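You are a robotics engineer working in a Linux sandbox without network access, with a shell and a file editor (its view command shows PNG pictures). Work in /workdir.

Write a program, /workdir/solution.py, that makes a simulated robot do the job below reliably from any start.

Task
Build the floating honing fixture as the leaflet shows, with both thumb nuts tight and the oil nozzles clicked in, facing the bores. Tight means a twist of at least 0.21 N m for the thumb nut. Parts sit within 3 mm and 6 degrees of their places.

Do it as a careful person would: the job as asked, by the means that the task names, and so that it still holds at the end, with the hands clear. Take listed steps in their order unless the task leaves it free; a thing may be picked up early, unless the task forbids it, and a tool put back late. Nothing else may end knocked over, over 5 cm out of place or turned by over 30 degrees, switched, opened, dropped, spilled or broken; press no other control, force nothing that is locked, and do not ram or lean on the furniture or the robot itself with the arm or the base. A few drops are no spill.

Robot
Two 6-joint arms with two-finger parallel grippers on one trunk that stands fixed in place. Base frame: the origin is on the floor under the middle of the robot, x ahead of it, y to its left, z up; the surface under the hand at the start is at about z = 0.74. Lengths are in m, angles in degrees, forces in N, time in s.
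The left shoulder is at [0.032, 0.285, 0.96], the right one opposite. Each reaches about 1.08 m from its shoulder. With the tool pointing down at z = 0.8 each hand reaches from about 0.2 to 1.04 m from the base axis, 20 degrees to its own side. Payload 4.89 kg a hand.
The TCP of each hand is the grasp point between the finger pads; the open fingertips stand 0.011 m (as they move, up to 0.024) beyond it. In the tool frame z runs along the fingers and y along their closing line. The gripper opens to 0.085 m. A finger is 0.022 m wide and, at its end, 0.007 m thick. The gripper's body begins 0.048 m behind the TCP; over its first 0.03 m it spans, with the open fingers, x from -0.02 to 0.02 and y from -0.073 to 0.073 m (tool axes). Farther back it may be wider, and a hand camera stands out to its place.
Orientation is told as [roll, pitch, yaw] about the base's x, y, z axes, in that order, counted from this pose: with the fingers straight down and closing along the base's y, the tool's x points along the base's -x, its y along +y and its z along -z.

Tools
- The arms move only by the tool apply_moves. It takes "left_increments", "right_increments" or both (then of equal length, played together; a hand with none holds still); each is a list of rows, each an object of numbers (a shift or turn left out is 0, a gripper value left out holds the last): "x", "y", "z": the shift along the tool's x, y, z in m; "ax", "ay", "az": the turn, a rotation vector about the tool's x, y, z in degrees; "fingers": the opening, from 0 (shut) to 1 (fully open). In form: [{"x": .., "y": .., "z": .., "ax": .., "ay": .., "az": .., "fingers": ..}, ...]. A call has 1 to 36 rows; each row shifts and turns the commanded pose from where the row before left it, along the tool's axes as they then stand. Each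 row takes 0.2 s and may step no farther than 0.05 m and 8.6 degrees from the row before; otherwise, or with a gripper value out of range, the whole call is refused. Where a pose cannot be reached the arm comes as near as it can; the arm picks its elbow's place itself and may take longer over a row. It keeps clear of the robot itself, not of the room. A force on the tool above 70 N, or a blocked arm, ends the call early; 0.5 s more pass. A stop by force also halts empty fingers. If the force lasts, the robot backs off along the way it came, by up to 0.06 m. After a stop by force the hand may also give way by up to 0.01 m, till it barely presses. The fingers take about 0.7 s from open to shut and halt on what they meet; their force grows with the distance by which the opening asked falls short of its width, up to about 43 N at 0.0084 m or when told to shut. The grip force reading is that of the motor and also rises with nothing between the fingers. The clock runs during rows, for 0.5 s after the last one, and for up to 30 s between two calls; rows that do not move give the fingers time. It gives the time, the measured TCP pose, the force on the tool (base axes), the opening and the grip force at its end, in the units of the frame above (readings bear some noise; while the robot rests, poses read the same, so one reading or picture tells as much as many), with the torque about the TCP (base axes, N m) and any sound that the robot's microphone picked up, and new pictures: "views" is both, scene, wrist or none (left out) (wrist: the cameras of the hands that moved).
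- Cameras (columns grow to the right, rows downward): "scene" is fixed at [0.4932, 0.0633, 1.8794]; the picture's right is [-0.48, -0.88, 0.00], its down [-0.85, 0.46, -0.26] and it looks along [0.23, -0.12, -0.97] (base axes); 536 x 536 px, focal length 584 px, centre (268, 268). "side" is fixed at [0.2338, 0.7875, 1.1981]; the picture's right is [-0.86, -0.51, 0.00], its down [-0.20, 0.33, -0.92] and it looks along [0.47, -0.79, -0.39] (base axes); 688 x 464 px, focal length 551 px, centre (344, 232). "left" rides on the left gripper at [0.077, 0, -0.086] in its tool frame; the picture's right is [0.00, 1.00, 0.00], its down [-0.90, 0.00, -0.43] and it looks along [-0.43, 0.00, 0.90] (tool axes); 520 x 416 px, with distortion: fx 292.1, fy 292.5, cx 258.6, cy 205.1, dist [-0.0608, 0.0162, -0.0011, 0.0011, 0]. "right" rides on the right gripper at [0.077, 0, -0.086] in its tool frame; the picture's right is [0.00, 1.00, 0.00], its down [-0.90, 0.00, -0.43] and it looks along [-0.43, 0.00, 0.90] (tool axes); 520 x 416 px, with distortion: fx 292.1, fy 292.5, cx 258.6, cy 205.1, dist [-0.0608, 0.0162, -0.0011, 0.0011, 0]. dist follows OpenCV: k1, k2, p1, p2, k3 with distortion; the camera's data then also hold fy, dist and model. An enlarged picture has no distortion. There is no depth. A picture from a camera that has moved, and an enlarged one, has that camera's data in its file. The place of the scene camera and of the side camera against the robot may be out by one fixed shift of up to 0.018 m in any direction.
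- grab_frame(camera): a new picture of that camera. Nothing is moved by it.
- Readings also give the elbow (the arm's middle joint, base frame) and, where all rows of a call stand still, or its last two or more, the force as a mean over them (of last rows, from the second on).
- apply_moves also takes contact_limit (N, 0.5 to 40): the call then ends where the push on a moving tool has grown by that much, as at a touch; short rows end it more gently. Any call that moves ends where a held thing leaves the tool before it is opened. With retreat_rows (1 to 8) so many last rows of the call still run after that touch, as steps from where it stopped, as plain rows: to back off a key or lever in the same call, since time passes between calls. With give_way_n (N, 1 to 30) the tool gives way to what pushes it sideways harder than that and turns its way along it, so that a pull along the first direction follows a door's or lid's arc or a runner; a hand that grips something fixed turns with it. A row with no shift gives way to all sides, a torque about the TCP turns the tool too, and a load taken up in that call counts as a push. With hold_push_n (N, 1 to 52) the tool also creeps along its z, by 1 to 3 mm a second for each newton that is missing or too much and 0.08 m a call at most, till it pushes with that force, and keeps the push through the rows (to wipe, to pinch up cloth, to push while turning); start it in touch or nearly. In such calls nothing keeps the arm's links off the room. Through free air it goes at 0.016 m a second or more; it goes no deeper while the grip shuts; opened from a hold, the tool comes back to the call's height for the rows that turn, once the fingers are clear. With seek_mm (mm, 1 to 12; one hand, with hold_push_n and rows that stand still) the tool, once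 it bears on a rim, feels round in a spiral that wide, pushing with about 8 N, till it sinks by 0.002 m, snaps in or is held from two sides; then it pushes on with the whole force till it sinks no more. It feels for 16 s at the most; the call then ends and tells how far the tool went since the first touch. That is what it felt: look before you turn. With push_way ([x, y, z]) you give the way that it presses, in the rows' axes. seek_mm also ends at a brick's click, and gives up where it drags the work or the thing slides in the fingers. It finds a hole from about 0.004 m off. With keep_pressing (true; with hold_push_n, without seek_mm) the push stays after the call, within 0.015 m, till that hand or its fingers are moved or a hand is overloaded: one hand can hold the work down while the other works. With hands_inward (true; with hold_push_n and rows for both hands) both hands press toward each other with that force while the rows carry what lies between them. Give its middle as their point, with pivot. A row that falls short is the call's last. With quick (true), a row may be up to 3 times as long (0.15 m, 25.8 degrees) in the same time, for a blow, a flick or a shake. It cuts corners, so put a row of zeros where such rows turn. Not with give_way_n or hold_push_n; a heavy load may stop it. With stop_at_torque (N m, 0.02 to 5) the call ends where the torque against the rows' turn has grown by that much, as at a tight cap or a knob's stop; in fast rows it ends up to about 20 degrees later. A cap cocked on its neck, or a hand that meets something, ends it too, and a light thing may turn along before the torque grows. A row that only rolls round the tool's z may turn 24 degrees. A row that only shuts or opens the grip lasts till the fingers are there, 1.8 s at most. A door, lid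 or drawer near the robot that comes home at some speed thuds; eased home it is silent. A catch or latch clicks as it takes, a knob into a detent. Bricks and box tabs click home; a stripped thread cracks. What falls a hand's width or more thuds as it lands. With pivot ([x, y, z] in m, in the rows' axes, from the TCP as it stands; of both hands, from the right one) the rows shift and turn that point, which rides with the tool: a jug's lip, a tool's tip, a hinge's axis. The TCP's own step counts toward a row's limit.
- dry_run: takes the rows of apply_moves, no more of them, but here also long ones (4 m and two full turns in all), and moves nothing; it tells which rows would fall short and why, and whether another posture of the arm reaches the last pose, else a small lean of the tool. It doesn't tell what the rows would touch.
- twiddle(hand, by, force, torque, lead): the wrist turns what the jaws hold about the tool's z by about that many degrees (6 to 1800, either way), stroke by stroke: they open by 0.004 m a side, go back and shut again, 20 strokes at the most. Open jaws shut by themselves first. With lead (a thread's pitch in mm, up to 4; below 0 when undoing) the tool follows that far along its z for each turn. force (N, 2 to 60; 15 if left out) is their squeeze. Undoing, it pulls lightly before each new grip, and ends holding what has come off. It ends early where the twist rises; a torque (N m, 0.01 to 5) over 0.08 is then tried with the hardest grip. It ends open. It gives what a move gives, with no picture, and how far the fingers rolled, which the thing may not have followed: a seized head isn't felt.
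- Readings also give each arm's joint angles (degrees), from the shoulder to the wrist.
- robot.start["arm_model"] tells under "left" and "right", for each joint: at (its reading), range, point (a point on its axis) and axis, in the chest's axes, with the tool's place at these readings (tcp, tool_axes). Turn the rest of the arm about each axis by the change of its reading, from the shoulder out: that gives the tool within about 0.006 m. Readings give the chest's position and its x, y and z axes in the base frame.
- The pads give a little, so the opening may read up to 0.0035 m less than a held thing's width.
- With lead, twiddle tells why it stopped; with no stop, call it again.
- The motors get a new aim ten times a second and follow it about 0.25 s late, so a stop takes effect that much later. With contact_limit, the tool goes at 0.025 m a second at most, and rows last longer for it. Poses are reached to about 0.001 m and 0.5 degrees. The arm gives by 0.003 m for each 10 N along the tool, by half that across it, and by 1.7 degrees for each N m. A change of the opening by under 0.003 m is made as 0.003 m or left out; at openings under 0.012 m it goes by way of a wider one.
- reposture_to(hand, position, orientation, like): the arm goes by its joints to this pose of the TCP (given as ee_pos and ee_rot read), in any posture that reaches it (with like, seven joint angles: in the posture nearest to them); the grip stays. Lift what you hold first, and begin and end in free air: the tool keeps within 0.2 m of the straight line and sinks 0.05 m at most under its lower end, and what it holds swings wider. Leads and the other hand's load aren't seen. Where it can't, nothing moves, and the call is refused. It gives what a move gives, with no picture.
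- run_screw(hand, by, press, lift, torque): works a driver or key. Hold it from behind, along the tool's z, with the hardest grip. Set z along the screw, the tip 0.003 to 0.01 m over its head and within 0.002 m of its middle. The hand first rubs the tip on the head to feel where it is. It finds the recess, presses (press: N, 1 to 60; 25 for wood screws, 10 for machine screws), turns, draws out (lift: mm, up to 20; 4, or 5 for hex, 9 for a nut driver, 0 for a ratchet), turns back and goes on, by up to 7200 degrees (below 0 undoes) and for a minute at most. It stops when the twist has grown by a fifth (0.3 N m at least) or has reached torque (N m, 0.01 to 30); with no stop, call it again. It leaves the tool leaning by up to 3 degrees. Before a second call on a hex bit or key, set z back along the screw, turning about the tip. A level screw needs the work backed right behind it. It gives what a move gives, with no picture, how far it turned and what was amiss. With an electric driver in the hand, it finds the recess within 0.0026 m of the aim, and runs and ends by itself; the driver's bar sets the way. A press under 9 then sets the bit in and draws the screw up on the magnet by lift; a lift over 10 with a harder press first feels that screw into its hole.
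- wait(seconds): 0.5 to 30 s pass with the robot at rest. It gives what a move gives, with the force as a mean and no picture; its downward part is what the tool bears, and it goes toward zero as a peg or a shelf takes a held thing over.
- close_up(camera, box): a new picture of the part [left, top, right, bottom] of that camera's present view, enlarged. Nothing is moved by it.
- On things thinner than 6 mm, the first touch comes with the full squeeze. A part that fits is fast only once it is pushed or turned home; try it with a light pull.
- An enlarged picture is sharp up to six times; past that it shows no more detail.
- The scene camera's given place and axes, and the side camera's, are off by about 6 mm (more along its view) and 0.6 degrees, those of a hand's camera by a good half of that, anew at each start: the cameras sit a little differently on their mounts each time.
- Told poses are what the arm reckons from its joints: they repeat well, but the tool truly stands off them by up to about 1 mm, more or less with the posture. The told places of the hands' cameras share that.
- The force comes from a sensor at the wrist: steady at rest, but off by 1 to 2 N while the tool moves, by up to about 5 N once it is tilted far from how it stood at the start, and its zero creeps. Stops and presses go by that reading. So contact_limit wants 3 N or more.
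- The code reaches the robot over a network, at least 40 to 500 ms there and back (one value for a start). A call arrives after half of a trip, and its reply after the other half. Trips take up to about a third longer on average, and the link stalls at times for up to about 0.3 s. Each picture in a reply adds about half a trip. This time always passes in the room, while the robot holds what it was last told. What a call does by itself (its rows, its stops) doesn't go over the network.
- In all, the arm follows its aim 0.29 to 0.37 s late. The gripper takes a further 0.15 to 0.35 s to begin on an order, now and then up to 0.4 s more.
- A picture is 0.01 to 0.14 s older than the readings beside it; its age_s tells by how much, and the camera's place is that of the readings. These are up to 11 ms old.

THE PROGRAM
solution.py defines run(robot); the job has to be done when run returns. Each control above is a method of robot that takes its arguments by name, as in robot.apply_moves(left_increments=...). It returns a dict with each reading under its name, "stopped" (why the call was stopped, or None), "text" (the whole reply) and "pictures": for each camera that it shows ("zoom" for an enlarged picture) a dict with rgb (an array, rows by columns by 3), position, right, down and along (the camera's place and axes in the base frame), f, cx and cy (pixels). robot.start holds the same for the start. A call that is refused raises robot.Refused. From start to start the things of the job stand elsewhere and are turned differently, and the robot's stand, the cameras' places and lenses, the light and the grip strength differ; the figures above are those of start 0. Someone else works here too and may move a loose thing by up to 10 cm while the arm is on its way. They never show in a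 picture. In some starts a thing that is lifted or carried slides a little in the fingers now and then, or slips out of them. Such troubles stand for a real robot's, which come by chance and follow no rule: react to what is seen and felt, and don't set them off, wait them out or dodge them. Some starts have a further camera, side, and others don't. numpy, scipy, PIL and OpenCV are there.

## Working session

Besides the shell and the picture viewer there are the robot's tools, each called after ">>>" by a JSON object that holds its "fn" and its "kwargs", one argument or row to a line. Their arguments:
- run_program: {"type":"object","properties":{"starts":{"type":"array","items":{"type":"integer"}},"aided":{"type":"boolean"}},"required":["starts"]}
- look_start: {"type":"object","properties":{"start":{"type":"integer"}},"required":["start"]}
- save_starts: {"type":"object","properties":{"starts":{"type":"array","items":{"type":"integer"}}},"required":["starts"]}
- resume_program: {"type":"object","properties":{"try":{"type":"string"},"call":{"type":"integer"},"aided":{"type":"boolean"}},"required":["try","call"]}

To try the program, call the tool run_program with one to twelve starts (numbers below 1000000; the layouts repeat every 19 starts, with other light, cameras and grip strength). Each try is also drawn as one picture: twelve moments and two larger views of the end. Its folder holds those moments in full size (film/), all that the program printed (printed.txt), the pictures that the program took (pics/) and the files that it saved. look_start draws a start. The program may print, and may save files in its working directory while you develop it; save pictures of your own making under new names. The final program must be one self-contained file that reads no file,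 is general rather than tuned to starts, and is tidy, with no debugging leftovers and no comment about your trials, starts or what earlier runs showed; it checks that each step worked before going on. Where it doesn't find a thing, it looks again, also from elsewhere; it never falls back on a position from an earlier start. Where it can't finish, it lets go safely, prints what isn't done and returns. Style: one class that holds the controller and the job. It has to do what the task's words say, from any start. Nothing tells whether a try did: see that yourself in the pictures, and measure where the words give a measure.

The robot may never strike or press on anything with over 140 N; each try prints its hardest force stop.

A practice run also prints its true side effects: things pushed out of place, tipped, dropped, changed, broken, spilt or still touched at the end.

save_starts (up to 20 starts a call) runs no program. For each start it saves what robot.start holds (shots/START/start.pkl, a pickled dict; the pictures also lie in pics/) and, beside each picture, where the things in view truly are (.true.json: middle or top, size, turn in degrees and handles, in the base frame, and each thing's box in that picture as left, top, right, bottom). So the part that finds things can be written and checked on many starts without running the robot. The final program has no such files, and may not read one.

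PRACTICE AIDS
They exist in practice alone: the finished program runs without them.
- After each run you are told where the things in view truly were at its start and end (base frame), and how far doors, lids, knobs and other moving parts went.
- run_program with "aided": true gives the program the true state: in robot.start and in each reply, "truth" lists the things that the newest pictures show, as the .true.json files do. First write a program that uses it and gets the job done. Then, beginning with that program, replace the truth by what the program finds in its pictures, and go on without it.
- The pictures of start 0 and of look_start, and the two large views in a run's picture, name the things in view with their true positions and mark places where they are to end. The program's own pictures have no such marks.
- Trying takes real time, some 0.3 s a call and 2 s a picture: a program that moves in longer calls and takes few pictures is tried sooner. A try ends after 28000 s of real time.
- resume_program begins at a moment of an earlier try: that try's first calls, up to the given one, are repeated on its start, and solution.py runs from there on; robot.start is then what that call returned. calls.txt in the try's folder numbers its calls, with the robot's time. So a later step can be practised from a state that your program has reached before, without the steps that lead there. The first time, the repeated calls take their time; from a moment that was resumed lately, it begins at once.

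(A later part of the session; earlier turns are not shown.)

```bash
cd /workdir && cat src/4_planning.py
```

```text
# ---------------------------------------------------------------------------------------------
# What the arms and hands can do
# ---------------------------------------------------------------------------------------------

HANDS = ("left", "right")
FULL_OPENING = 85.3
DOWN = spin(Y, 180)
UPPER_ARM, FOREARM, WRIST_OFFSET, WRIST_LINK, HAND_LENGTH = 425.0, 392.0, 134.0, 100.0, 242.0
LONGEST_STRETCH, WIDEST_ROLL = 812.0, 169.0
BELLY = np.vstack([-46 * Z, 24 * spokes(6) - 40 * Z, 42 * spokes(10) - 22 * Z])
MAP_CORNER, MAP_SIZE = np.array([200, -900]), (1800, 1200)


def tip_reach(width):
    """How far the fingertips stand beyond the TCP; they swing on links."""
    return np.sqrt(57.5 ** 2 - (width / 2 - 5.7) ** 2) - 33


def hand_solids(width, opening):
    """The fingers, as they sweep from an opening to a width, and the rest of the hand."""
    tip, inner, outer = tip_reach(width), width / 2, opening / 2
    sides = [np.eye(4), spin(Z, 180)]
    fingers = [box((-11, inner, tip - 8), (11, outer + 7.5, tip), side) for side in sides]
    fingers += [box((-11, inner, tip - 46), (11, outer + 14.5, tip_reach(opening) - 7), side) for side in sides]
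    body = [box((-20, inner, -60), (20, outer + 35, tip - 42), side) for side in sides]
    body += [box((-20, -75, -105), (20, 75, -48)), tube(0, 42, -HAND_LENGTH - 50, -100),
             box((-52, -20, -124), (-28, 20, -85)), box((30, -22, -125), (106, 22, -86))]
    return fingers, body


@lru_cache(maxsize=None)
def hand_clouds(width, opening):
    fingers, body = hand_solids(width, opening)
    return shell(fingers, 4.0), shell(body, 14.0)


def posture(shoulder, tool):
    """How the arm stands for a tool pose: its swivel, its stretch, the last joint's roll, its joints."""
    wrist = tool[:3, 3] - HAND_LENGTH * tool[:3, 2]
    offset = np.sign(shoulder[1]) * WRIST_OFFSET
    radius = max(norm((wrist - shoulder)[:2]), WRIST_OFFSET)
    swivel = heading(wrist - shoulder) + np.degrees(np.arcsin(offset / radius))
    normal = spin(Z, swivel)[:3, 1]
    link = unit(np.cross(tool[:3, 2], normal))
    knuckle = wrist - WRIST_LINK * link
    reach = knuckle + offset * normal - shoulder
    stretch = norm(reach)
    ahead = (UPPER_ARM ** 2 - FOREARM ** 2 + stretch ** 2) / (2 * stretch)
    aloft = np.sqrt(max(UPPER_ARM ** 2 - ahead ** 2, 0))
    elbow = shoulder + (ahead * reach + aloft * np.cross(reach, normal)) / stretch
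    roll = np.degrees(np.arctan2(link @ tool[:3, 1], -link @ tool[:3, 0]))
    return Record(swivel=swivel, stretch=stretch, roll=roll, joints=np.array([elbow, shoulder + reach, knuckle, wrist]))


def arm_cloud(arm):
    """The undersides of the forearm and the wrist."""
    elbow, cuff, knuckle, wrist = arm.joints
    spans = [(elbow, cuff, 16), (cuff, knuckle, 6), (knuckle + 0.5 * (knuckle - wrist), wrist, 7)]
    return (np.vstack([np.linspace(*span) for span in spans])[:, None] + BELLY).reshape(-1, 3)


def strain(shoulder, tool):
    """A cost for the posture of the arm; infinite where the arm cannot or should not stand so."""
    arm = posture(shoulder, tool)
    if not 300 < arm.stretch < LONGEST_STRETCH or abs(arm.roll) > WIDEST_ROLL or arm.joints[1:, 0].min() < 270:
        return np.inf
    return (max(arm.stretch - 720, 0) / 60) ** 2 + (max(arm.stretch - 798, 0) / 5) ** 2 + (arm.roll / 125) ** 6


def within_reach(shoulder, tool):
    """The tool pose, drawn in toward the shoulder as far as the arm needs."""
    for _ in range(30):
        arm = posture(shoulder, tool)
        excess = arm.stretch - LONGEST_STRETCH - 1
        if excess < 0:
            break
        tool = shifted(tool, -(excess + 0.5) * spin(Z, arm.swivel)[:3, 0])
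    return tool


def arc(shoulder, start, goal):
    """Poses from start to goal that turn the way which keeps the last joint within its range."""
    leans = [swing(-Z, pose[:3, 2]) for pose in (start, goal)]
    yaws = [heading((frame(turn=-lean) @ pose)[:3, 1]) - 90 for lean, pose in zip(leans, (start, goal))]
    first, last = posture(shoulder, start), posture(shoulder, goal)
    turn = last.swivel - first.swivel - last.roll + first.roll
    turn += wrapped(yaws[1] - yaws[0] - turn)
    count = 2 + int(max(norm(goal[:3, 3] - start[:3, 3]) / 30, (abs(turn) + norm(leans[1] - leans[0])) / 7.5))
    return [frame(at, lean) @ spin(Z, yaw) @ DOWN for at, lean, yaw in zip(
        np.linspace(start[:3, 3], goal[:3, 3], count), np.linspace(*leans, count),
        np.linspace(yaws[0], yaws[0] + turn, count))]


def map_cells(points):
    return points[..., :2] - MAP_CORNER


def relief(things, table):
    """Height maps, a millimetre a cell, of the things on the table, widened by three margins."""
    heights = np.full(MAP_SIZE, table, np.float32)
    for thing in things:
        cloud = cloud_of(thing)
        column, row = np.clip(np.rint(map_cells(cloud)).astype(int), 0, np.subtract(MAP_SIZE[::-1], 1)).T
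        np.maximum.at(heights, (row, column), cloud[:, 2].astype(np.float32))
    tight = cv2.dilate(heights, np.ones((3, 3)))
    easy = cv2.dilate(tight, cv2.getStructuringElement(cv2.MORPH_ELLIPSE, (5, 5)))
    return Record(tight=tight, easy=easy, wide=cv2.dilate(easy, cv2.getStructuringElement(cv2.MORPH_ELLIPSE, (13, 13))))


def heights_over(heights, points):
    return points[:, 2] - pixel_values(heights, map_cells(points), 0)


def clear_way(shoulder, way, load, heights):
    """The way, raised in gentle slopes where the load (a cloud in the tool frame) or the arm needs it."""
    for _ in range(2):
        way = [within_reach(shoulder, pose) for pose in way]
        clouds = [np.vstack([carry(pose, load), arm_cloud(posture(shoulder, pose))]) for pose in way]
        needs = [pose[2, 3] + 22 - heights_over(heights, cloud).min() for pose, cloud in zip(way, clouds)]
        apart = abs(np.arange(len(way)) - np.arange(len(way))[:, None])
        levels = np.max(needs - 16 * np.maximum(apart - 2, 0), axis=1)
        way = [shifted(pose, max(0, level - pose[2, 3]) * Z) for pose, level in zip(way, levels)]
    return [within_reach(shoulder, pose) for pose in way]


def hands_clear(between, width, other_width):
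    """Whether a second hand, at a pose in the first one's frame, can come and go along its axis."""
    solids = sum(hand_solids(width, width + 20), [])
    cloud = np.vstack(hand_clouds(other_width, other_width + 20))
    return all(distance(solids, carry(between, cloud - back * Z)).min() > 5 for back in (0, 40))


def access(shoulder, tool, width, ground, lift=40):
    """The cost of bringing the fingers down by lift to a tool pose, round a width, and their opening."""
    cost = max(strain(shoulder, tool), strain(shoulder, shifted(tool, lift * Z)))
    if cost < np.inf:
        for gap, heights, penalty in ((7, ground.easy, 0), (4.5, ground.easy, 0.7), (2.5, ground.tight, 4)):
            fingers, body = (carry(tool, cloud) for cloud in hand_clouds(width, width + 2 * gap))
            if heights_over(heights, fingers).min() > 0.3 and heights_over(ground.wide, body).min() > 4:
                room = heights_over(ground.wide, arm_cloud(posture(shoulder, tool))).min()
                return (cost + penalty + (room < 25) if room > 8 else np.inf), width + 2 * gap
    return np.inf, FULL_OPENING


# ---------------------------------------------------------------------------------------------
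# Grips: tool poses in a part's frame. Grips with the same key differ only by the part's symmetry.
# ---------------------------------------------------------------------------------------------

TILTS = (0, 10, 20, 30, 40, 50, -10, -20)
SYMMETRY = {"float ring": 180, "nest": 180, "bridge": 180, "nozzle": 360}
GRIP_HEIGHTS = {"guide sleeve": (3, 13.3), "float ring": (2,), "nest": (3,), "bushing": (3, 9.8),
                "spacer": (22, 30), "thumb nut": (7,)}


def grip_at(key, seat, azimuth, tilt, low, width, cost=0.0, slant=0, up=None):
    """The hand leans by tilt about its closing line, and by slant across it. The tips' lowest corner
    is at height low on the seat's z axis, or as far beside it as centres the pads. up is the way of
    the part that is to point upward when it is set down, if that is not as it lay."""
    tool, side = spin(Y, 180 + tilt), 1 if tilt >= 0 else -1
    corner = carry(tool, (-11 * side, 0, tip_reach(width))) - side * 11 * max(0, 1 - abs(tilt) / 45) * X
    low += (width / 2 + 10) * np.sin(np.radians(abs(slant)))
    pose = seat @ spin(Z, azimuth) @ turned_about(shifted(tool, low * Z - corner), slant * X, 7 * Z)
    cost += abs(tilt) / 15 + (tilt / 30) ** 2 + (tilt < 0) + (slant / 2.5) ** 2
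    return Record(key=(*key, slant), pose=pose, width=width, up=up, cost=cost)


@lru_cache(maxsize=None)
def dragging_grips():
    """Grips anywhere along the bridge; they need not bear its weight."""
    return [grip_at((tilt, y, end), spin(Z, end) @ frame(y * Y), 90, tilt, 1.3, 48, slant=slant)
            for end, y, tilt, slant in product((0, 180), spread(96, 16), TILTS, (0, 5, -5))]


@lru_cache(maxsize=None)
def standing_grips(kind):
    """Grips from above on a part that is the right way up."""
    if kind == "bridge":
        return [grip_at((tilt, y), spin(Z, end) @ frame(y * Y), 90, tilt, 2, 48, abs(y) / 12)
                for end, y, tilt in product((0, 180), (0, 12, -12, 24, -24, 36, -36), TILTS)]
    if kind == "nozzle":
        return [grip_at((tilt, azimuth), np.eye(4), azimuth, tilt, 69, 16, up=unit(Y + Z))
                for azimuth, tilt in product((0, 180), (0, 10, 20, -10, -20))]
    shape = SHAPES[kind]
    return [grip_at((tilt, low, azimuth % SYMMETRY.get(kind, 15)), np.eye(4), azimuth, tilt, low, 2 * shape.radius,
                    max(0, 12 - shape.height + low) / 6)
            for azimuth, tilt, low in product(range(0, 360, 15), TILTS, GRIP_HEIGHTS[kind])]


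def upright(pose):
    return pose[2, 2] > 0.7


def lying_frame(pose, at, way):
    """The frame at a point of a part with x along a way of the part, y level and z upward."""
    seat, side = frame(at), unit(np.cross(pose[2, :3], way))
    seat[:3, :3] = np.column_stack([way, side, np.cross(way, side)])
    return seat


def lying_nozzle_grips(pose):
    """Grips on the stem; where there is no room for them, one on the spout."""
    grips = []
    for end, tilt in product((0, 180), TILTS):
        for at, slant in product((22, 30, 38, 46, 54, 62), (0, 6, -6, 10, -10)):
            stem = lying_frame(pose, at * Z, Z) @ frame(-7 * Z)
            grips.append(grip_at(("stem", tilt, at, end), stem, end, tilt, 1.3, 14, abs(at - 38) / 15, slant))
        if tilt <= 30 and abs(pose[2, 0]) < 0.4:
            spout = lying_frame(pose, (20, 0, 81), unit(X - pose[2, 0] * pose[2, :3])) @ frame(-4 * Z)
            if np.dot((spout @ spin(Z, end))[:3, 0], X) * tilt >= 0 or tilt == 10:
                grips.append(grip_at(("spout", tilt, end), spout, end, tilt, 1.3, 8, 25))
    return grips


def tumbled_grips(kind, pose):
    """Grips on a round part that has fallen over. The steep ones bring it a quarter turn nearer to
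    upright; the others, which cost more, only shift it."""
    shape, width = SHAPES[kind], 2 * SHAPES[kind].radius
    if pose[2, 2] < -0.7:
        seat, azimuths = overturned(kind, np.eye(4)), range(0, 360, 15)
        grips = [grip_at((tilt, azimuth), seat, azimuth, tilt, 2, width, 20) for azimuth, tilt in product(azimuths, TILTS)]
        return grips + [grip_at(("turn", tilt, azimuth), seat, azimuth, tilt, 2, width,
                                up=np.sign(tilt) * (seat @ spin(Z, azimuth))[:3, 0])
                        for azimuth, tilt in product(azimuths, (50, -40))]
    seat = lying_frame(pose, shape.middle, Z)
    grips = [grip_at((tilt, end), seat, end, tilt, -min(8, shape.radius - 2), width, 20)
             for end, tilt in product((0, 180), TILTS)]
    grips += [grip_at(("faces", tilt, end, y), seat @ frame(y * Y), end, tilt, -min(8, shape.radius - 2),
                      shape.height, 30 + abs(y)) for end, tilt, y in product((90, 270), TILTS, (0, 5, -5))]
    seats = [spin(Z, heading(pose[2, :3]))]
    if kind not in ONE_WAY_UP:
        seats.append(overturned(kind, seats[0]))
    for seat, (end, tilt) in product(seats, ((0, 50), (180, -40))):
        raised = frame(max(0, 22 * np.cos(np.radians(tilt)) + 1.5 - shape.radius) * X)
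        grips.append(grip_at(("turn", tilt), seat @ raised, end, tilt, max(2, shape.height / 2 - 9), width, up=seat[:3, 2]))
    return grips


def shoving_poses(shoulder, part, way):
    """Tool poses from which the shut fingertips can push a part that way."""
    cloud, centre = cloud_of(part), centre_of(part)
    ahead = cloud[abs((cloud - centre) @ np.cross(Z, way)) < 14]
    lean = np.cross(unit((centre - shoulder) * (1, 1, 0)), Z)
    for tilt, yaw in product((0, 15, 30, 45), range(0, 360, 90)):
        tool = frame(centre, tilt * lean) @ spin(Z, heading(way) + yaw) @ DOWN
        tips = carry(tool, hand_clouds(0, 0)[0])
        for lift in (1.5, (cloud[:, 2].max() - cloud[:, 2].min()) * 0.7):
            low = tips + (cloud[:, 2].min() + lift - tips[:, 2].min()) * Z
            front = low[low[:, 2] < cloud[:, 2].max() + 3] @ way
            yield shifted(tool, low[0] - tips[0] + ((ahead @ way).min() - 7 - front.max()) * way), tilt / 15 + lift / 4


def grips_of(kind, pose):
    if upright(pose) or kind == "bridge":
        return standing_grips(kind)
    return lying_nozzle_grips(pose) if kind == "nozzle" else tumbled_grips(kind, pose)


def grip_options(shoulder, grips, pose, ground, lift=40, extra_cost=lambda tool: 0.0):
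    """For each key of the grips, the cheapest one that the arm can make on a part at this pose."""
    options = {}
    for grip in grips:
        tool = pose @ grip.pose
        cost = grip.cost + extra_cost(tool)
        if tool[2, 2] < -0.55 and (grip.key not in options or cost < options[grip.key].cost):
            effort, opening = access(shoulder, tool, grip.width, ground, lift)
            if cost + effort < (options[grip.key].cost if grip.key in options else np.inf):
                options[grip.key] = Record(cost=cost + effort, tool=tool, opening=opening, grip=grip)
    return options


# ---------------------------------------------------------------------------------------------
# What is on the table. A thing is a Record of kind, pose and whether it is loose.
# ---------------------------------------------------------------------------------------------

PART_COUNTS = {"bridge": 1, "nozzle": 2, "float ring": 2, "guide sleeve": 2, "nest": 2, "bushing": 2,
               "thumb nut": 2, "spacer": 2}


def solids_of(things):
    return [solid for thing in things for solid in placed(SHAPES[thing.kind].solids, thing.pose)]


def cloud_of(thing):
    return carry(thing.pose, SHAPES[thing.kind].cloud)


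def centre_of(thing):
    return carry(thing.pose, SHAPES[thing.kind].middle)


def near(things, point, reach):
    return [thing for thing in things if norm(centre_of(thing) - point) < reach + SHAPES[thing.kind].extent]


def gap_between(thing, other):
    return distance(solids_of([thing]), cloud_of(other)[::9]).min()


def without(things, *dropped):
    return [thing for thing in things if not any(thing is other for other in dropped)]


def lies_on(upper, lower):
    """Whether the lower thing could not be lifted without the upper one."""
    solids, cloud = solids_of([lower]), cloud_of(upper)[::3]
    cloud = cloud[distance(solids, cloud) > 1.5]
    return sum((distance(solids, cloud - drop * Z) < -0.5).sum() for drop in (6, 12, 24, 48, 64, 80)) > 12


def floor_at(plate, point):
    """The height of the flat top under a point: the plate's or the table's."""
    x, y, _ = carry(inverse(plate.pose), point)
    return plate.pose[2, 3] - (0 if -45 < x < 70 and abs(y) < 125 else PLATE_HEIGHT)


def lies_flat(kind, pose, height):
    cloud = SHAPES[kind].cloud
    return abs(carry(pose, cloud) - carry(levelled(kind, pose, height), cloud)).max() < 3.5


def coincide(part, other):
    """Whether two finds are the same, whatever their heights."""
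    cloud = cloud_of(other)[::5] + (centre_of(part) - centre_of(other))[2] * Z
    return part.kind == other.kind and distance(solids_of([part]), cloud).max() < 7


def lacking(things, kind):
    return PART_COUNTS[kind] - sum(thing.kind == kind for thing in things)


def work_area(table, step):
    return grid(range(420, 1200, step), range(-700, 701, step), (table,))


def find_surroundings(view, plate):
    """The bridge's rest, the nozzles' holder and the leaflet, as far as the view shows them."""
    table, yaw = plate.pose[2, 3] - PLATE_HEIGHT, heading(plate.pose[:3, 0])
    area = work_area(table, 6)
    boards = search(SHAPES["leaflet"], [spin(Z, yaw + turn) for turn in spread(15, 3)], area[area[:, 0] > 850],
                    view, 7.0, [10, 10, 1, 0.5, 3, 4])
    things = [Record(kind="leaflet", pose=board.pose @ frame(-4 * X), loose=False)
              for board in boards[:1] if board.merit > 0.4]
    for kind, radius in (("rest", 20), ("holder", 12)):
        area = work_area(table, 4)
        area = area[heights_over(relief([plate] + things, table).wide, area) > -1]
        fits = search(SHAPES[kind], [spin(Z, yaw)], spots_of(view, GREY, area, 0, radius, 0.6), view, 5.0,
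                      [8, 8, 1, 0.3, 0.3, 4], 3)
        things += [Record(kind=kind, pose=found.pose, loose=False) for found in fits[:1] if found.merit > 0.35]
    return things


def raised_to(shape, pose, view, floor):
    """The pose, slid up the line of sight as far as it is sunk into the floor."""
    ray = carry(pose, shape.middle) - view.pose[:3, 3]
    return shifted(pose, ray * max(0, floor - carry(pose, shape.cloud)[:, 2].min()) / ray[2])


def bench_area(view, table):
    """Points, 2 mm apart, on as much of the bench top as the view shows."""
    area = work_area(table, 2)
    wood = has_colour(view, area, WOOD).reshape(len(np.unique(area[:, 0])), -1).astype(np.uint8)
    wood = cv2.morphologyEx(wood, cv2.MORPH_OPEN, np.ones((5, 5)))
    inside = np.zeros_like(wood)
    for outline in sorted(cv2.findContours(wood, cv2.RETR_EXTERNAL, cv2.CHAIN_APPROX_SIMPLE)[0], key=cv2.contourArea)[-1:]:
        cv2.fillConvexPoly(inside, cv2.convexHull(outline), 1)
    return area[cv2.erode(inside, np.ones((13, 13))).ravel() > 0]


def find_loose_parts(view, known, table, doubts=()):
    """The parts in a view that the known things do not account for, the plainest first. doubts are
    earlier finds that a closer look did not bear out."""
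    things, hand = list(known), view.blockers
    fixed = [thing for thing in known if not thing.loose]
    area, heights = bench_area(view, table), relief(fixed, table).tight
    area[:, 2] -= heights_over(cv2.morphologyEx(heights, cv2.MORPH_OPEN, np.ones((17, 17))), area)
    for board in (thing for thing in known if thing.kind == "leaflet"):
        behind, beside = carry(inverse(board.pose), area)[:, :2].T
        area = area[(behind < -10) | (abs(beside) > 220)]
    view.blockers = hand + solids_of(fixed)
    claim(view, [(SHAPES[thing.kind], thing.pose) for thing in fixed], 1.5)
    for (manner, least), kind in product((("standing", 0.62), ("lying", 0.52), ("leaning", 0.47)), PART_COUNTS):
        if not lacking(things, kind) or not len(area):
            continue
        shape, finds = unmarked(SHAPES[kind]), []
        view.blockers = hand + solids_of(thing for thing in things if thing.kind in ("bridge", "leaflet"))
        for found in find_parts(kind, view, area, manner):
            cloud, centre = carry(found.pose, shape.cloud), carry(found.pose, shape.middle)
            lying = not upright(found.pose)
            pose = raised_to(shape, found.pose, view, floor_at(known[0], centre) if kind == "nozzle" and lying else table)
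            aloft = np.mean(pixel_values(heights, map_cells(cloud), 0) > table + 1) > 0.25
            doubted = sum(old.kind == kind and norm(centre_of(old) - centre) < 15 for old in doubts)
            doubt = 0.12 * (doubted + (aloft and shape.colour == GREY)) + 0.06 * (lying and kind != "nozzle") + (found.sight < 0.3)
            finds.append((doubt, found, Record(kind=kind, pose=pose, loose=True, measured=False, moves=0)))
        for doubt, found, part in sorted(finds, key=lambda each: each[0] - each[1].merit):
            shared = np.mean(distance(solids_of(near(things, centre_of(part), 120)), cloud_of(part)) < 1)
            part.merit = judge(shape, found.pose, [view])["merit"] - doubt
            if lacking(things, kind) and shared < 0.3 and part.merit > least:
                things.append(part)
                blank(view, cloud_of(part), shape)
    return things[len(known):]


# ---------------------------------------------------------------------------------------------
# The leaflet's steps. depth: how far a part goes in after it meets the work. rest: how far above
# its seat it may come to rest when it has gone in. play: how far off its top may then seem to be.
# ---------------------------------------------------------------------------------------------


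def step_of(x, y, z, depth, rest=3.0, play=2.8, yaw=0, gap=16):
    places = [frame((x, side, z), yaw * Z) for side in sorted({y, -y})]
    return Record(places=places, depth=depth, rest=rest, play=play, hover=depth + gap)


STEPS = {
    "guide sleeve": step_of(0, BORE_Y, -12, depth=12),
    "float ring": step_of(0, BORE_Y, 0, depth=7),
    "nest": step_of(0, BORE_Y, 12, depth=4),
    "bushing": step_of(0, BORE_Y, 22, depth=8),
    "spacer": step_of(0, STUD_Y, 0, depth=STUD_HEIGHT, rest=5.0),
    "bridge": step_of(0, 0, 43, depth=STUD_HEIGHT - 43),
    "thumb nut": step_of(0, STUD_Y, 55, depth=STUD_HEIGHT - 55, rest=9.3),
    "nozzle": step_of(NOZZLE_X, BORE_Y, -10, depth=10, rest=7.7, play=9.0, yaw=180, gap=40),
}


def twins(kind, pose):
    """The poses in which a part looks as it does in this one."""
    return [pose @ spin(Z, turn) for turn in range(0, 360, SYMMETRY.get(kind, 15))]


def overturned(kind, pose):
    return pose @ frame(SHAPES[kind].height * Z, 180 * X)


def levelled(kind, pose, height, up=None):
    """The part as it would lie on a flat top at that height: with the least turn, or that way up."""
    shape, now = SHAPES[kind], pose[2, :3]
    if up is None:
        ups = [side[2, :3] for side in NOZZLE_SIDES] if kind == "nozzle" else [Z, -Z, unit(now * (1, 1, 0))]
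        up = max(ups, key=now.dot)
    pose = turned_about(pose, swing(pose[:3, :3] @ up, Z), carry(pose, shape.middle))
    return shifted(pose, (height - carry(pose, shape.cloud)[:, 2].min()) * Z)


def turned_to_match(kind, pose, view):
    """The pose, turned about the part's axis as its tabs, marks or spout show."""
    shape = SHAPES[kind]
    if kind == "nozzle":
        return turn_to_spout(pose, view)
    if kind in ("float ring", "nest") and abs(pose[2, 2]) > 0.7:
        return fit(shape, turn_to_marks(shape, pose, view), [view], [1, 1, 0.5, 1, 1, 3], 0.6).pose
    return frame(pose[:3, 3], swing(Z, pose[:3, 2])) if upright(pose) and kind not in SYMMETRY else pose


def likeliest(shape, fits, fixed, table):
    """The best of the fits that are not sunk into the fixed things or the table."""
    sound = [Record(merit=0.0)]
    for found in fits:
        cloud = carry(found.pose, shape.cloud)
        if np.mean(distance(solids_of(fixed), cloud) < 1) < 0.7 and cloud[:, 2].min() > table - 12 and found.sight > 0.2:
            sound.append(found)
    return max(sound, key=lambda each: each.merit)


def side_up(kind, found, view, floor):
    """The fit of a part whose two faces differ, overturned if the view bears that out better."""
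    shape, fits = SHAPES[kind], []
    for pose in (found.pose, overturned(kind, found.pose)):
        pose = turned_to_match(kind, fit(shape, pose, [view], [2, 2, 3, 3, 3, 1], 2.0).pose, view)
        fits.append(fit(shape, pose, [view], [1] * 6, 0.8))
        gap = abs(carry(fits[-1].pose, shape.cloud)[:, 2].min() - floor)
        fits[-1].odds = fits[-1].merit + 0.05 * upright(pose) - 0.015 * min(gap, 4)
    return max(fits, key=lambda each: each.odds)


def flat_fit(kind, pose, view, floor, up=None):
    """The fit of a part that lies flat on the floor, from a pose that looks alike in the view. A
    nozzle that is laid a given way up may roll, as its spout may rest on something."""
    shape = unmarked(SHAPES[kind])
    flat = levelled(kind, pose, floor, up)
    drop, ray = carry(flat, shape.middle) - carry(pose, shape.middle), carry(pose, shape.middle) - view.pose[:3, 3]
    flat = shifted(flat, ray * drop[2] / ray[2] - drop)
    slack = [3, 3, 0.05, 0.05 if up is None else 10, 0.05, 2]
    return fit(shape, flat, [view], slack, 2.5, spin(Z, heading(flat[:3, 2])))


def settled(kind, found, view, floor, props):
    """A part's pose from its fit in a close view: plumb in a hole, or flat on the floor unless the
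    view speaks against that. props are the solids that it may lean on."""
    shape = unmarked(SHAPES[kind])
    if kind == "nozzle" and found.pose[2, 2] > 0.97:
        plumb = turned_about(found.pose, swing(found.pose[:3, 2], Z), carry(found.pose, 88 * Z))
        return turn_to_spout(fit(shape, plumb, [view], [2, 2, 2, 0.05, 0.05, 2], 1.0).pose, view)
    if kind in ONE_WAY_UP:
        found = side_up(kind, found, view, floor)
    pose = turned_to_match(kind, found.pose, view)
    flat, cloud = flat_fit(kind, pose, view, floor), carry(pose, shape.cloud)
    if kind == "nozzle" and pose[2, 0] > 0:
        rolled = flat_fit(kind, pose, view, floor, unit(pose[2, :3] * (1, 1, 0)))
        flat = rolled if rolled.merit > flat.merit + 0.03 else flat
    propped = distance(props, cloud[cloud[:, 2] > floor + 5]).min(initial=9) < 4 and cloud[:, 2].min() > floor - 3
    if lies_flat(kind, pose, floor) or flat.merit > judge(shape, pose, [view])["merit"] - (0.03 if propped else 0.12):
        return flat.pose if kind == "nozzle" else levelled(kind, turned_to_match(kind, flat.pose, view), floor)
    return raised_to(shape, pose, view, floor)
```

```bash
cd /workdir && sed -n 1,400p src/5_job.py
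```

```text
# ---------------------------------------------------------------------------------------------
# The controller and the job. A step that goes wrong raises RuntimeError and is tried again.
# ---------------------------------------------------------------------------------------------

HOVER = 60.0
TABLE_GUESS = 740.0
NUT_TORQUE, NUT_PITCH, NUT_RUN = 0.3, 1.25, 2200
GRIP_PUSH = 30
TRIES = 10


def plan_of(cost, hand, part, pick, place=None, drag=None):
    """What to do next with a part: bring it to a place, drag it that way, or else set it aside."""
    return Record(cost=cost, hand=hand, part=part, pick=pick, place=place, drag=drag)


class FixtureBuilder:
    def __init__(self, robot):
        self.robot = robot
        self.readings = dict(robot.start)
        self.lenses = robot.start["pictures"]
        self.shoulders = {hand: self.shoulder_of(hand) for hand in HANDS}
        self.mounts = {hand: inverse(self.tool(hand)) @ told_pose(self.lenses[hand]) for hand in HANDS}
        self.corrections = {camera: np.eye(4) for camera in self.lenses}
        self.woods = {camera: wood_chroma(picture["rgb"]) for camera, picture in self.lenses.items()}
        self.holds = dict.fromkeys(HANDS)
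        self.clicked = False
        self.plate = None
        self.plate_poses = {}
        self.things = []
        self.doubts = []
        self.drops = []
        self.snags = []
        self.shaken = False
        self.table = TABLE_GUESS

    # ---- Moving -------------------------------------------------------------------------------

    def shoulder_of(self, hand):
        points = self.readings["arm_model"][hand]["point"]
        local = np.array([points[0][0], points[0][1], points[1][2]])
        return 1000 * (self.readings["chest position"] + local @ np.array(self.readings["chest axes"]))

    def tool(self, hand):
        pose = frame(1000 * np.array(self.readings[hand + "_ee_pos"]))
        pose[:3, :3] = Rotation.from_euler("xyz", self.readings[hand + "_ee_rot"], degrees=True).as_matrix()
        return pose @ DOWN

    def opening(self, hand):
        return 1000 * self.readings[hand + "_opening"]

    def call(self, control, **arguments):
        """Runs a control of the robot, notes its readings and sees that nothing has left the fingers."""
        try:
            self.readings.update(getattr(self.robot, control)(**arguments))
        except self.robot.Refused as refusal:
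            raise RuntimeError(f"{control} was refused: {refusal}") from refusal
        self.clicked |= "snap" in self.readings["text"] or "click" in self.readings["text"]
        for hand, hold in self.holds.items():
            if hold and self.opening(hand) < hold.width - 6:
                self.holds[hand] = None
                self.drops.append(self.tool(hand)[:2, 3])
                raise RuntimeError(f"the {hold.part.kind} has slipped out of the {hand} hand")
        return self.readings["stopped"]

    def play(self, hand, rows, **options):
        """Plays rows till they end or are stopped; tells why they were stopped."""
        for first in range(0, len(rows), 36):
            stopped = self.call("apply_moves", **{hand + "_increments": rows[first:first + 36]}, **options)
            if stopped:
                return stopped
        return None

    def move(self, hand, *goals, stride=32.0, **options):
        rows, pose = [], self.tool(hand)
        for goal in goals:
            way = inverse(pose) @ goal
            count = int(max(norm(way[:3, 3]) / stride, norm(turn_of(way)) / 8.3)) + 1
            turn = turn_of(way) / count
            for index in range(count):
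                shift = way[:3, 3] @ frame(turn=index * turn)[:3, :3] / count / 1000
                rows.append(dict(zip(("x", "y", "z", "ax", "ay", "az"), map(float, (*shift, *turn)))))
            pose = goal
        return self.play(hand, rows, **options)

    def miss(self, hand, goal):
        return apart(self.tool(hand), goal)

    def reach(self, hand, *goals, within=3.0, **options):
        """Moves through free air and sees that the last pose is reached."""
        stopped = self.move(hand, *goals, **options)
        for _ in range(2):
            if not stopped and self.miss(hand, goals[-1]) > within:
                stopped = self.move(hand, goals[-1], **options)
        if stopped or self.miss(hand, goals[-1]) > 6:
            raise RuntimeError(f"the {hand} hand did not get through: {stopped or 'out of reach'}")

    def rise(self, hand, height):
        self.reach(hand, within_reach(self.shoulders[hand], shifted(self.tool(hand), height * Z)), stride=15)

    def set_opening(self, hand, opening):
        if abs(self.opening(hand) - opening) > 2:
            self.play(hand, [{"fingers": float(np.clip(opening / FULL_OPENING, 0, 1))}])

    def travel(self, hand, goal):
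        """Up, across and down to a pose, with the hand, its load and the arm clear of all things."""
        shoulder, hold, start = self.shoulders[hand], self.holds[hand], self.tool(hand)
        if self.miss(hand, goal) < 2:
            return
        if not self.holds[self.other(hand)]:
            self.park(self.other(hand))
        clouds = hand_clouds(hold.width, hold.width) if hold else hand_clouds(0, FULL_OPENING)
        load = np.vstack([*clouds, carry(hold.grip, SHAPES[hold.part.kind].cloud[::5])] if hold else clouds)
        way = clear_way(shoulder, arc(shoulder, start, goal), load, self.ground().wide)
        if way[0][2, 3] > start[2, 3] + 3:
            self.reach(hand, way[0], within=6, stride=20)
        self.reach(hand, *way[1:], stride=45)
        goal = within_reach(shoulder, goal)
        if self.miss(hand, goal) > 3:
            self.reach(hand, goal, stride=20, contact_limit=12)

    @staticmethod
    def other(hand):
        return HANDS[hand == "left"]

    def park(self, hand):
        """Takes a hand to its own side, out of the other's way and out of the scene camera's."""
        shoulder, start = self.shoulders[hand], self.tool(hand)
        goal = frame(shoulder + (300, 130 * np.sign(shoulder[1]), 40)) @ DOWN
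        if self.miss(hand, goal) > 20:
            way = [within_reach(shoulder, shifted(pose, max(0, self.table + 190 - pose[2, 3]) * Z))
                   for pose in arc(shoulder, start, goal)]
            self.reach(hand, way[0], within=6, stride=20)
            self.reach(hand, *way[1:], within=6, stride=45)

    # ---- Looking ------------------------------------------------------------------------------

    def ground(self, *ignored):
        held = [hold.part for hold in self.holds.values() if hold]
        return relief(without(self.things, *ignored, *held), self.table)

    def close_up(self, camera, box_of_pixels):
        return self.robot.close_up(camera=camera, box=[int(edge) for edge in box_of_pixels])["pictures"]["zoom"]

    def sharp_picture(self, camera, count):
        """The camera's whole view, from count by count enlarged parts."""
        height, width = self.lenses[camera]["rgb"].shape[:2]
        size = np.array([width, height]) // count + 2
        corners = product(*(np.linspace(0, end, count).astype(int) for end in (width, height) - size))
        return mosaic([self.close_up(camera, (*corner, *(corner + size))) for corner in corners])

    def scene_view(self):
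        for hand in HANDS:
            self.park(hand)
        picture = self.sharp_picture("scene", 3)
        return view_of(picture, told_pose(picture) @ self.corrections["scene"], self.woods["scene"])

    def hand_view(self, hand, points=None):
        """A view from a hand's camera, enlarged to the given points."""
        lens, tool = self.lenses[hand], self.tool(hand)
        size = np.array(lens["rgb"].shape[1::-1])
        low, span = np.zeros(2), size
        if points is not None:
            camera = Record(pose=tool @ self.mounts[hand], f=lens["f"], centre=np.array([lens["cx"], lens["cy"]]))
            pixels = np.clip(project(camera, points), 0, size)
            span = size * np.clip(((np.ptp(pixels, axis=0) + 30) / size).max(), 0.2, 1)
            low = np.clip((pixels.min(0) + pixels.max(0) - span) / 2, 0, size - span)
        picture = self.close_up(hand, (*low, *(low + span)))
        opening = self.holds[hand].width if self.holds[hand] else self.opening(hand)
        fingers, body = hand_solids(opening, opening)
        return view_of(picture, told_pose(picture) @ self.corrections[hand], self.woods[hand],
                       placed(fingers + body[:3], tool))

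    def viewpoint(self, hand, point, roll, offset):
        """The hand upright, rolled against its arm, with the point at that offset from it."""
        shoulder = self.shoulders[hand]
        tool = frame(point, (posture(shoulder, frame(point) @ DOWN).swivel - roll) * Z) @ DOWN
        return within_reach(shoulder, tool @ frame(-np.array(offset)))

    def look_down_at(self, hand, point, roll, offset):
        self.travel(hand, self.viewpoint(hand, point, roll, offset))
        self.set_opening(hand, FULL_OPENING)
        return self.hand_view(hand)

    def touch_plate(self, hand):
        """The height at which this hand's fingertips meet the plate."""
        ground, shoulder = self.ground(), self.shoulders[hand]
        spots = carry(self.plate.pose, grid((-30, 30), spread(75, 15)))
        yaw = heading(self.plate.pose[:3, 0])
        tools = [frame(spot + (tip_reach(0) + 2) * Z, yaw * Z) @ DOWN for spot in spots]
        tool = min(tools, key=lambda pose: access(shoulder, pose, 0, ground)[0] + 0.004 * abs(pose[1, 3] - spots[:, 1].mean()))
        self.travel(hand, shifted(tool, 25 * Z))
        self.set_opening(hand, 0)
        self.reach(hand, shifted(tool, 8 * Z), contact_limit=6)
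        if not self.move(hand, shifted(tool, -14 * Z), stride=1.2, contact_limit=4):
            raise RuntimeError("the fingers did not meet the plate")
        height = self.tool(hand)[2, 3] - tip_reach(0)
        self.rise(hand, 30)
        return height

    def calibrate(self, hand):
        """Finds how the hand's camera sits, and where the plate is for this arm, from several views."""
        shape, views = SHAPES["plate"], []
        for roll, offset in ((-120, (20, 0, 150)), (0, (40, 90, 210)), (0, (40, -90, 210)), (120, (10, 0, 130))):
            views.append(self.look_down_at(hand, carry(self.plate.pose, 12 * X), roll, offset))
            views[-1].blockers += solids_of(thing for thing in self.things if thing.loose)
        fits = [search(shape, [self.plate.pose], grid(spread(40, 2), spread(40, 2)), view, 3.0,
                       [5, 5, 20, 0.01, 0.01, 2], 1)[0] for view in views]
        self.move_world(frame(np.mean([found.pose[:3, 3] for found in fits], axis=0),
                              np.mean([heading(found.pose[:3, 0]) for found in fits]) * Z))
        pose = self.plate.pose.copy()
        pose[2, 3] = self.touch_plate(hand)
        result = fit(shape, pose, views, [5, 5, 0.01, 0.01, 0.01, 2], 4.0, mount_slack=[4, 4, 4, 0.6, 0.6, 0.6])
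        if result.support < 0.6:
            raise RuntimeError(f"the {hand} camera does not show the plate clearly")
        self.corrections[hand] = self.corrections[hand] @ result.mount
        self.plate_poses[hand] = result.pose
        self.move_world(result.pose)

    def move_world(self, plate_pose):
        """Takes everything known along with a better measure of the plate."""
        change = plate_pose @ inverse(self.plate.pose)
        for thing in self.things:
            thing.pose = change @ thing.pose
        camera = told_pose(self.lenses["scene"])
        self.corrections["scene"] = inverse(camera) @ change @ camera @ self.corrections["scene"]
        self.table = plate_pose[2, 3] - PLATE_HEIGHT

    def get_bearings(self):
        view = self.scene_view()
        plates = find_plate(view, self.table)
        if not plates or plates[0].merit < 0.5:
            raise RuntimeError("the base plate is not to be seen")
        found = plates[0].pose
        pose = frame((*found[:2, 3], self.table + PLATE_HEIGHT), heading(found[:3, 0]) * Z)
        change = pose @ inverse(found)
        view.pose = change @ view.pose
        fit(SHAPES["plate"], pose, [view], [0.01] * 6, 2.0, mount_slack=[5, 5, 5, 0.3, 0.3, 0.3])
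        self.corrections["scene"] = inverse(told_pose(self.lenses["scene"])) @ view.pose
        self.plate = Record(kind="plate", pose=pose, loose=False)
        self.things = [self.plate] + find_surroundings(view, self.plate)
        self.things += find_loose_parts(view, self.things, self.table)
        for hand in HANDS:
            self.calibrate(hand)
        self.look_around()

    def survey(self):
        """Finds all loose parts anew; what was measured closely is kept where it still holds."""
        view, measured = self.scene_view(), [part for part in self.loose() if part.measured]
        self.things = without(self.things, *self.loose())
        for part in find_loose_parts(view, self.things, self.table, self.doubts):
            self.things.append(next((old for old in measured if coincide(old, part)), part))
        self.look_around()

    def covers(self):
        """The bridge, if it lies on top of something that it may hide."""
        return [part for part in self.loose("bridge") if not lies_flat("bridge", part.pose, self.table) and not part.moves]

    def look_around(self):
        """Looks with the hands' cameras for the parts that the scene camera does not show: where
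        something was dropped, then all over the bench."""
        spots = self.drops[-1:] + [(x, side * y) for side in (1, -1)
                                   for x, y in ((780, 60), (780, 330), (620, 480), (520, 160))]
        for x, y in spots:
            if not any(lacking(self.things, kind) for kind in PART_COUNTS) or self.covers():
                return
            view = self.look_down_at(HANDS[int(y < 0)], (x, y, self.table), 0, (10, 0, 220))
            self.things += find_loose_parts(view, self.things, self.table, self.doubts)
        self.doubts = []

    def part_view(self, hand, part, margin=8):
        reach = SHAPES[part.kind].extent + margin
        view = self.hand_view(hand, np.vstack([centre_of(part) + reach * spokes(8), cloud_of(part)[::7]]))
        view.blockers += solids_of(near(without(self.things, part), centre_of(part), 60))
        return view

    def inspect(self, hand, part):
        """Measures a loose part closely with the hand's camera."""
        shape, view = unmarked(SHAPES[part.kind]), self.part_view(hand, part)
        fixed = near(without(self.things, *self.loose()), centre_of(part), 80)
        lowest = cloud_of(part)[:, 2].min()
        turns, lifts = (0,), (0,)
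        if part.kind in ("bridge", "nozzle") or lowest > self.table + 3:
            lifts = [lift for lift in spread(15, 3) if lowest + lift > self.table - 4]
        if not upright(part.pose):
            turns = (0, -5, 5)
        poses = [turned_about(part.pose, turn * Z, centre_of(part)) for turn in turns]
        fits = search(shape, poses, grid(spread(14, 2), spread(14, 2), lifts), view, 2.0, [3, 3, 4, 6, 6, 6])
        best = likeliest(shape, fits, fixed, self.table)
        if best.merit < 0.66:
            wider = self.part_view(hand, part, 40)
            claim(wider, [(SHAPES[thing.kind], thing.pose) for thing in fixed], 1.0)
            other = likeliest(shape, find_again(part.kind, wider, part.pose), fixed, self.table)
            if other.merit > max(best.merit + 0.06, 0.55):
                best, view = other, wider
        part.measured = best.merit > 0.45
        if not part.measured:
            self.doubts.append(Record(kind=part.kind, pose=part.pose))
            raise RuntimeError(f"the {part.kind} is not where it was seen")
        floor = floor_at(self.plate, carry(best.pose, shape.middle))
        props = solids_of(near(without(self.things, part), centre_of(part), shape.extent + 40))
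        part.pose = settled(part.kind, best, view, floor, props)

    def inspect_seat(self, hand, part, place):
        """Sees that a part, which has just been let go, sits at its place; tells how far it is turned."""
        shape, seat = SHAPES[part.kind], self.plate_poses[hand] @ place
        part.pose = seat
        view = self.part_view(hand, part)
        found = fit(shape, seat, [view], [2, 2, 1.5, 2, 2, 1], 2.0)
        part.pose = turned_to_match(part.kind, found.pose, view)
        way = inverse(seat) @ part.pose
        if found.merit < 0.45 or norm(way[:3, 3] * (1, 1, 0.8)) > STEPS[part.kind].play or angle_between(way[:3, 2], Z) > 5:
            raise RuntimeError(f"the {part.kind} does not sit right")
        return wrapped(heading(way[:3, 0]), SYMMETRY.get(part.kind, 1))

    def inspect_hold(self, hand, watcher=None):
        """Measures how the part sits in the fingers, as it may have slid; the other hand may watch."""
        hold, tool = self.holds[hand], self.tool(hand)
        kind, shape, pose = hold.part.kind, SHAPES[hold.part.kind], tool @ hold.grip
        pads = carry(tool, (tip_reach(hold.width) - 5) * Z)
        poses = [turned_about(pose, turn * tool[:3, 1], pads) for turn in sorted(spread(15, 3), key=abs)]
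        view = self.hand_view(watcher or hand, np.vstack([carry(each, shape.cloud[::7]) for each in poses[:7]]))
        view.blockers += solids_of(near(without(self.things, hold.part), carry(pose, shape.middle), 80))
        if watcher:
            view.blockers += placed(sum(hand_solids(hold.width, hold.width), []), tool)
        shifts = grid(spread(9, 1.5), spread(3, 1.5), spread(9, 1.5)) @ tool[:3, :3].T
        roll = 10 if kind == "nozzle" else 1.5
        fits = [fit(shape, pose, [view], [1, 1, 0.3, roll / 3, 1.5, 2], 1.0, tool)]
        fits += [fit(shape, each, [view], [1, 1, 1.5, roll / 3, 1.5, 2], 1.0, tool) for each in poses]
        fits += search(shape, poses, shifts, view, 1.5, [3, 2, 3, roll, 6, 3], 2, tool)
        best = max(fits, key=lambda found: found.support + 0.1 * found.colour + 0.05 * (found is fits[0]))
        if best.support < 0.45:
            raise RuntimeError(f"the {kind} sits askew in the {hand} hand")
        hold.grip = inverse(tool) @ (turn_to_spout(best.pose, view) if kind == "nozzle" else best.pose)

    def inspect_plate(self, hand):
        """Measures the plate anew for this arm as it now stands."""
        view, hold = self.hand_view(hand), self.holds[hand]
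        view.blockers += placed(SHAPES[hold.part.kind].solids, self.tool(hand) @ hold.grip)
        view.blockers += solids_of(near(without(self.things, self.plate, hold.part), self.plate.pose[:3, 3], 140))
        found = fit(SHAPES["plate"], self.plate_poses[hand], [view], [0.8, 0.8, 0.01, 0.01, 0.01, 0.1], 1.2)
        return found.pose if found.support > 0.5 else self.plate_poses[hand]

    # ---- Planning -----------------------------------------------------------------------------

    def pick_options(self, hand, part, ground, grips=None):
        """The grips that a hand can make on a part. Those near to where the hand is cost a little
        less, and those where the fingers have met something before cost much more."""
        tool = self.tool(hand)

        def extra_cost(pose):
            return min(apart(tool, shifted(pose, HOVER * Z)) / 40, 0.8) + 15 * sum(apart(snag, pose) < 18 for snag in self.snags)

        return grip_options(self.shoulders[hand], grips or grips_of(part.kind, part.pose), part.pose, ground, 40, extra_cost)

    def loose(self, kind=None):
        return [thing for thing in self.things if thing.loose and kind in (None, thing.kind)]

    def plan_aside(self, part, patience=2):
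        """The grip that moves a part to a free spot, or else one of the parts that are in its way."""
        others = sorted(near(without(self.loose(), part), centre_of(part), 150), key=lambda other: gap_between(other, part))
        covers = [other for other in others if lies_on(other, part)]
        ground = self.ground(part)
        plans = [plan_of(pick.cost + 7 * (1 + part.moves), hand, part, pick)
                 for hand in HANDS if not covers for pick in self.pick_options(hand, part, ground).values()]
        for other in (covers or others[:4]) if patience else ():
            if not plans and (covers or any(self.pick_options(hand, part, self.ground(part, other)) for hand in HANDS)):
                plans = [Record(**{**vars(plan), "cost": plan.cost + 7}) for plan in self.plan_aside(other, patience - 1)]
        if not plans and not covers and part.kind == "bridge":
            plans = [plan for hand in HANDS for plan in self.plan_drags(hand, part, ground)]
        elif not plans and not covers and part.measured:
            plans = self.plan_shoves(part, ground)
        for other in others[:3] if patience and part.measured else ():
            if not plans and not other.moves and gap_between(other, part) < 45:
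                plans = self.plan_aside(other, 0)
        return sorted(plans, key=lambda plan: plan.cost)[:1]

    def plan_drags(self, hand, part, ground):
        """The clear ways to slide the bridge, where it cannot be lifted, over the table toward an arm."""
        shoulder, cloud, plans = self.shoulders[hand], cloud_of(part)[::7], []
        picks = self.pick_options(hand, part, ground, dragging_grips()).values()
        for pick, way in product(sorted(picks, key=lambda each: each.cost)[:3], spokes(48)):
            for drag in np.arange(20, 241, 20)[:, None] * way:
                gain = norm(centre_of(part) - shoulder) - norm(centre_of(part) + drag - shoulder)
                if gain < 5 or heights_over(ground.easy, cloud + drag).min() < -2:
                    break
                if access(shoulder, shifted(pick.tool, drag), pick.grip.width, ground)[0] == np.inf:
                    break
                plans.append(plan_of(60 + pick.cost - gain / 8, hand, part, pick, drag=drag))
        return plans

    def plan_shoves(self, part, ground):
        """The clear ways to push a part, which cannot be gripped where it lies, with the shut fingers."""
        cloud, with_part, plans = cloud_of(part)[::3], self.ground(), []
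        for way in (spin(Z, heading(self.plate.pose[:3, 0]) + turn)[:3, 0] for turn in np.arange(0, 360, 22.5)):
            rubs = [(heights_over(ground.tight, cloud + gone * way) < -2).sum() for gone in range(0, 71, 10)]
            length = 10 * np.argmax(np.append(rubs, np.inf) > rubs[0] + 1) - 10
            options = []
```

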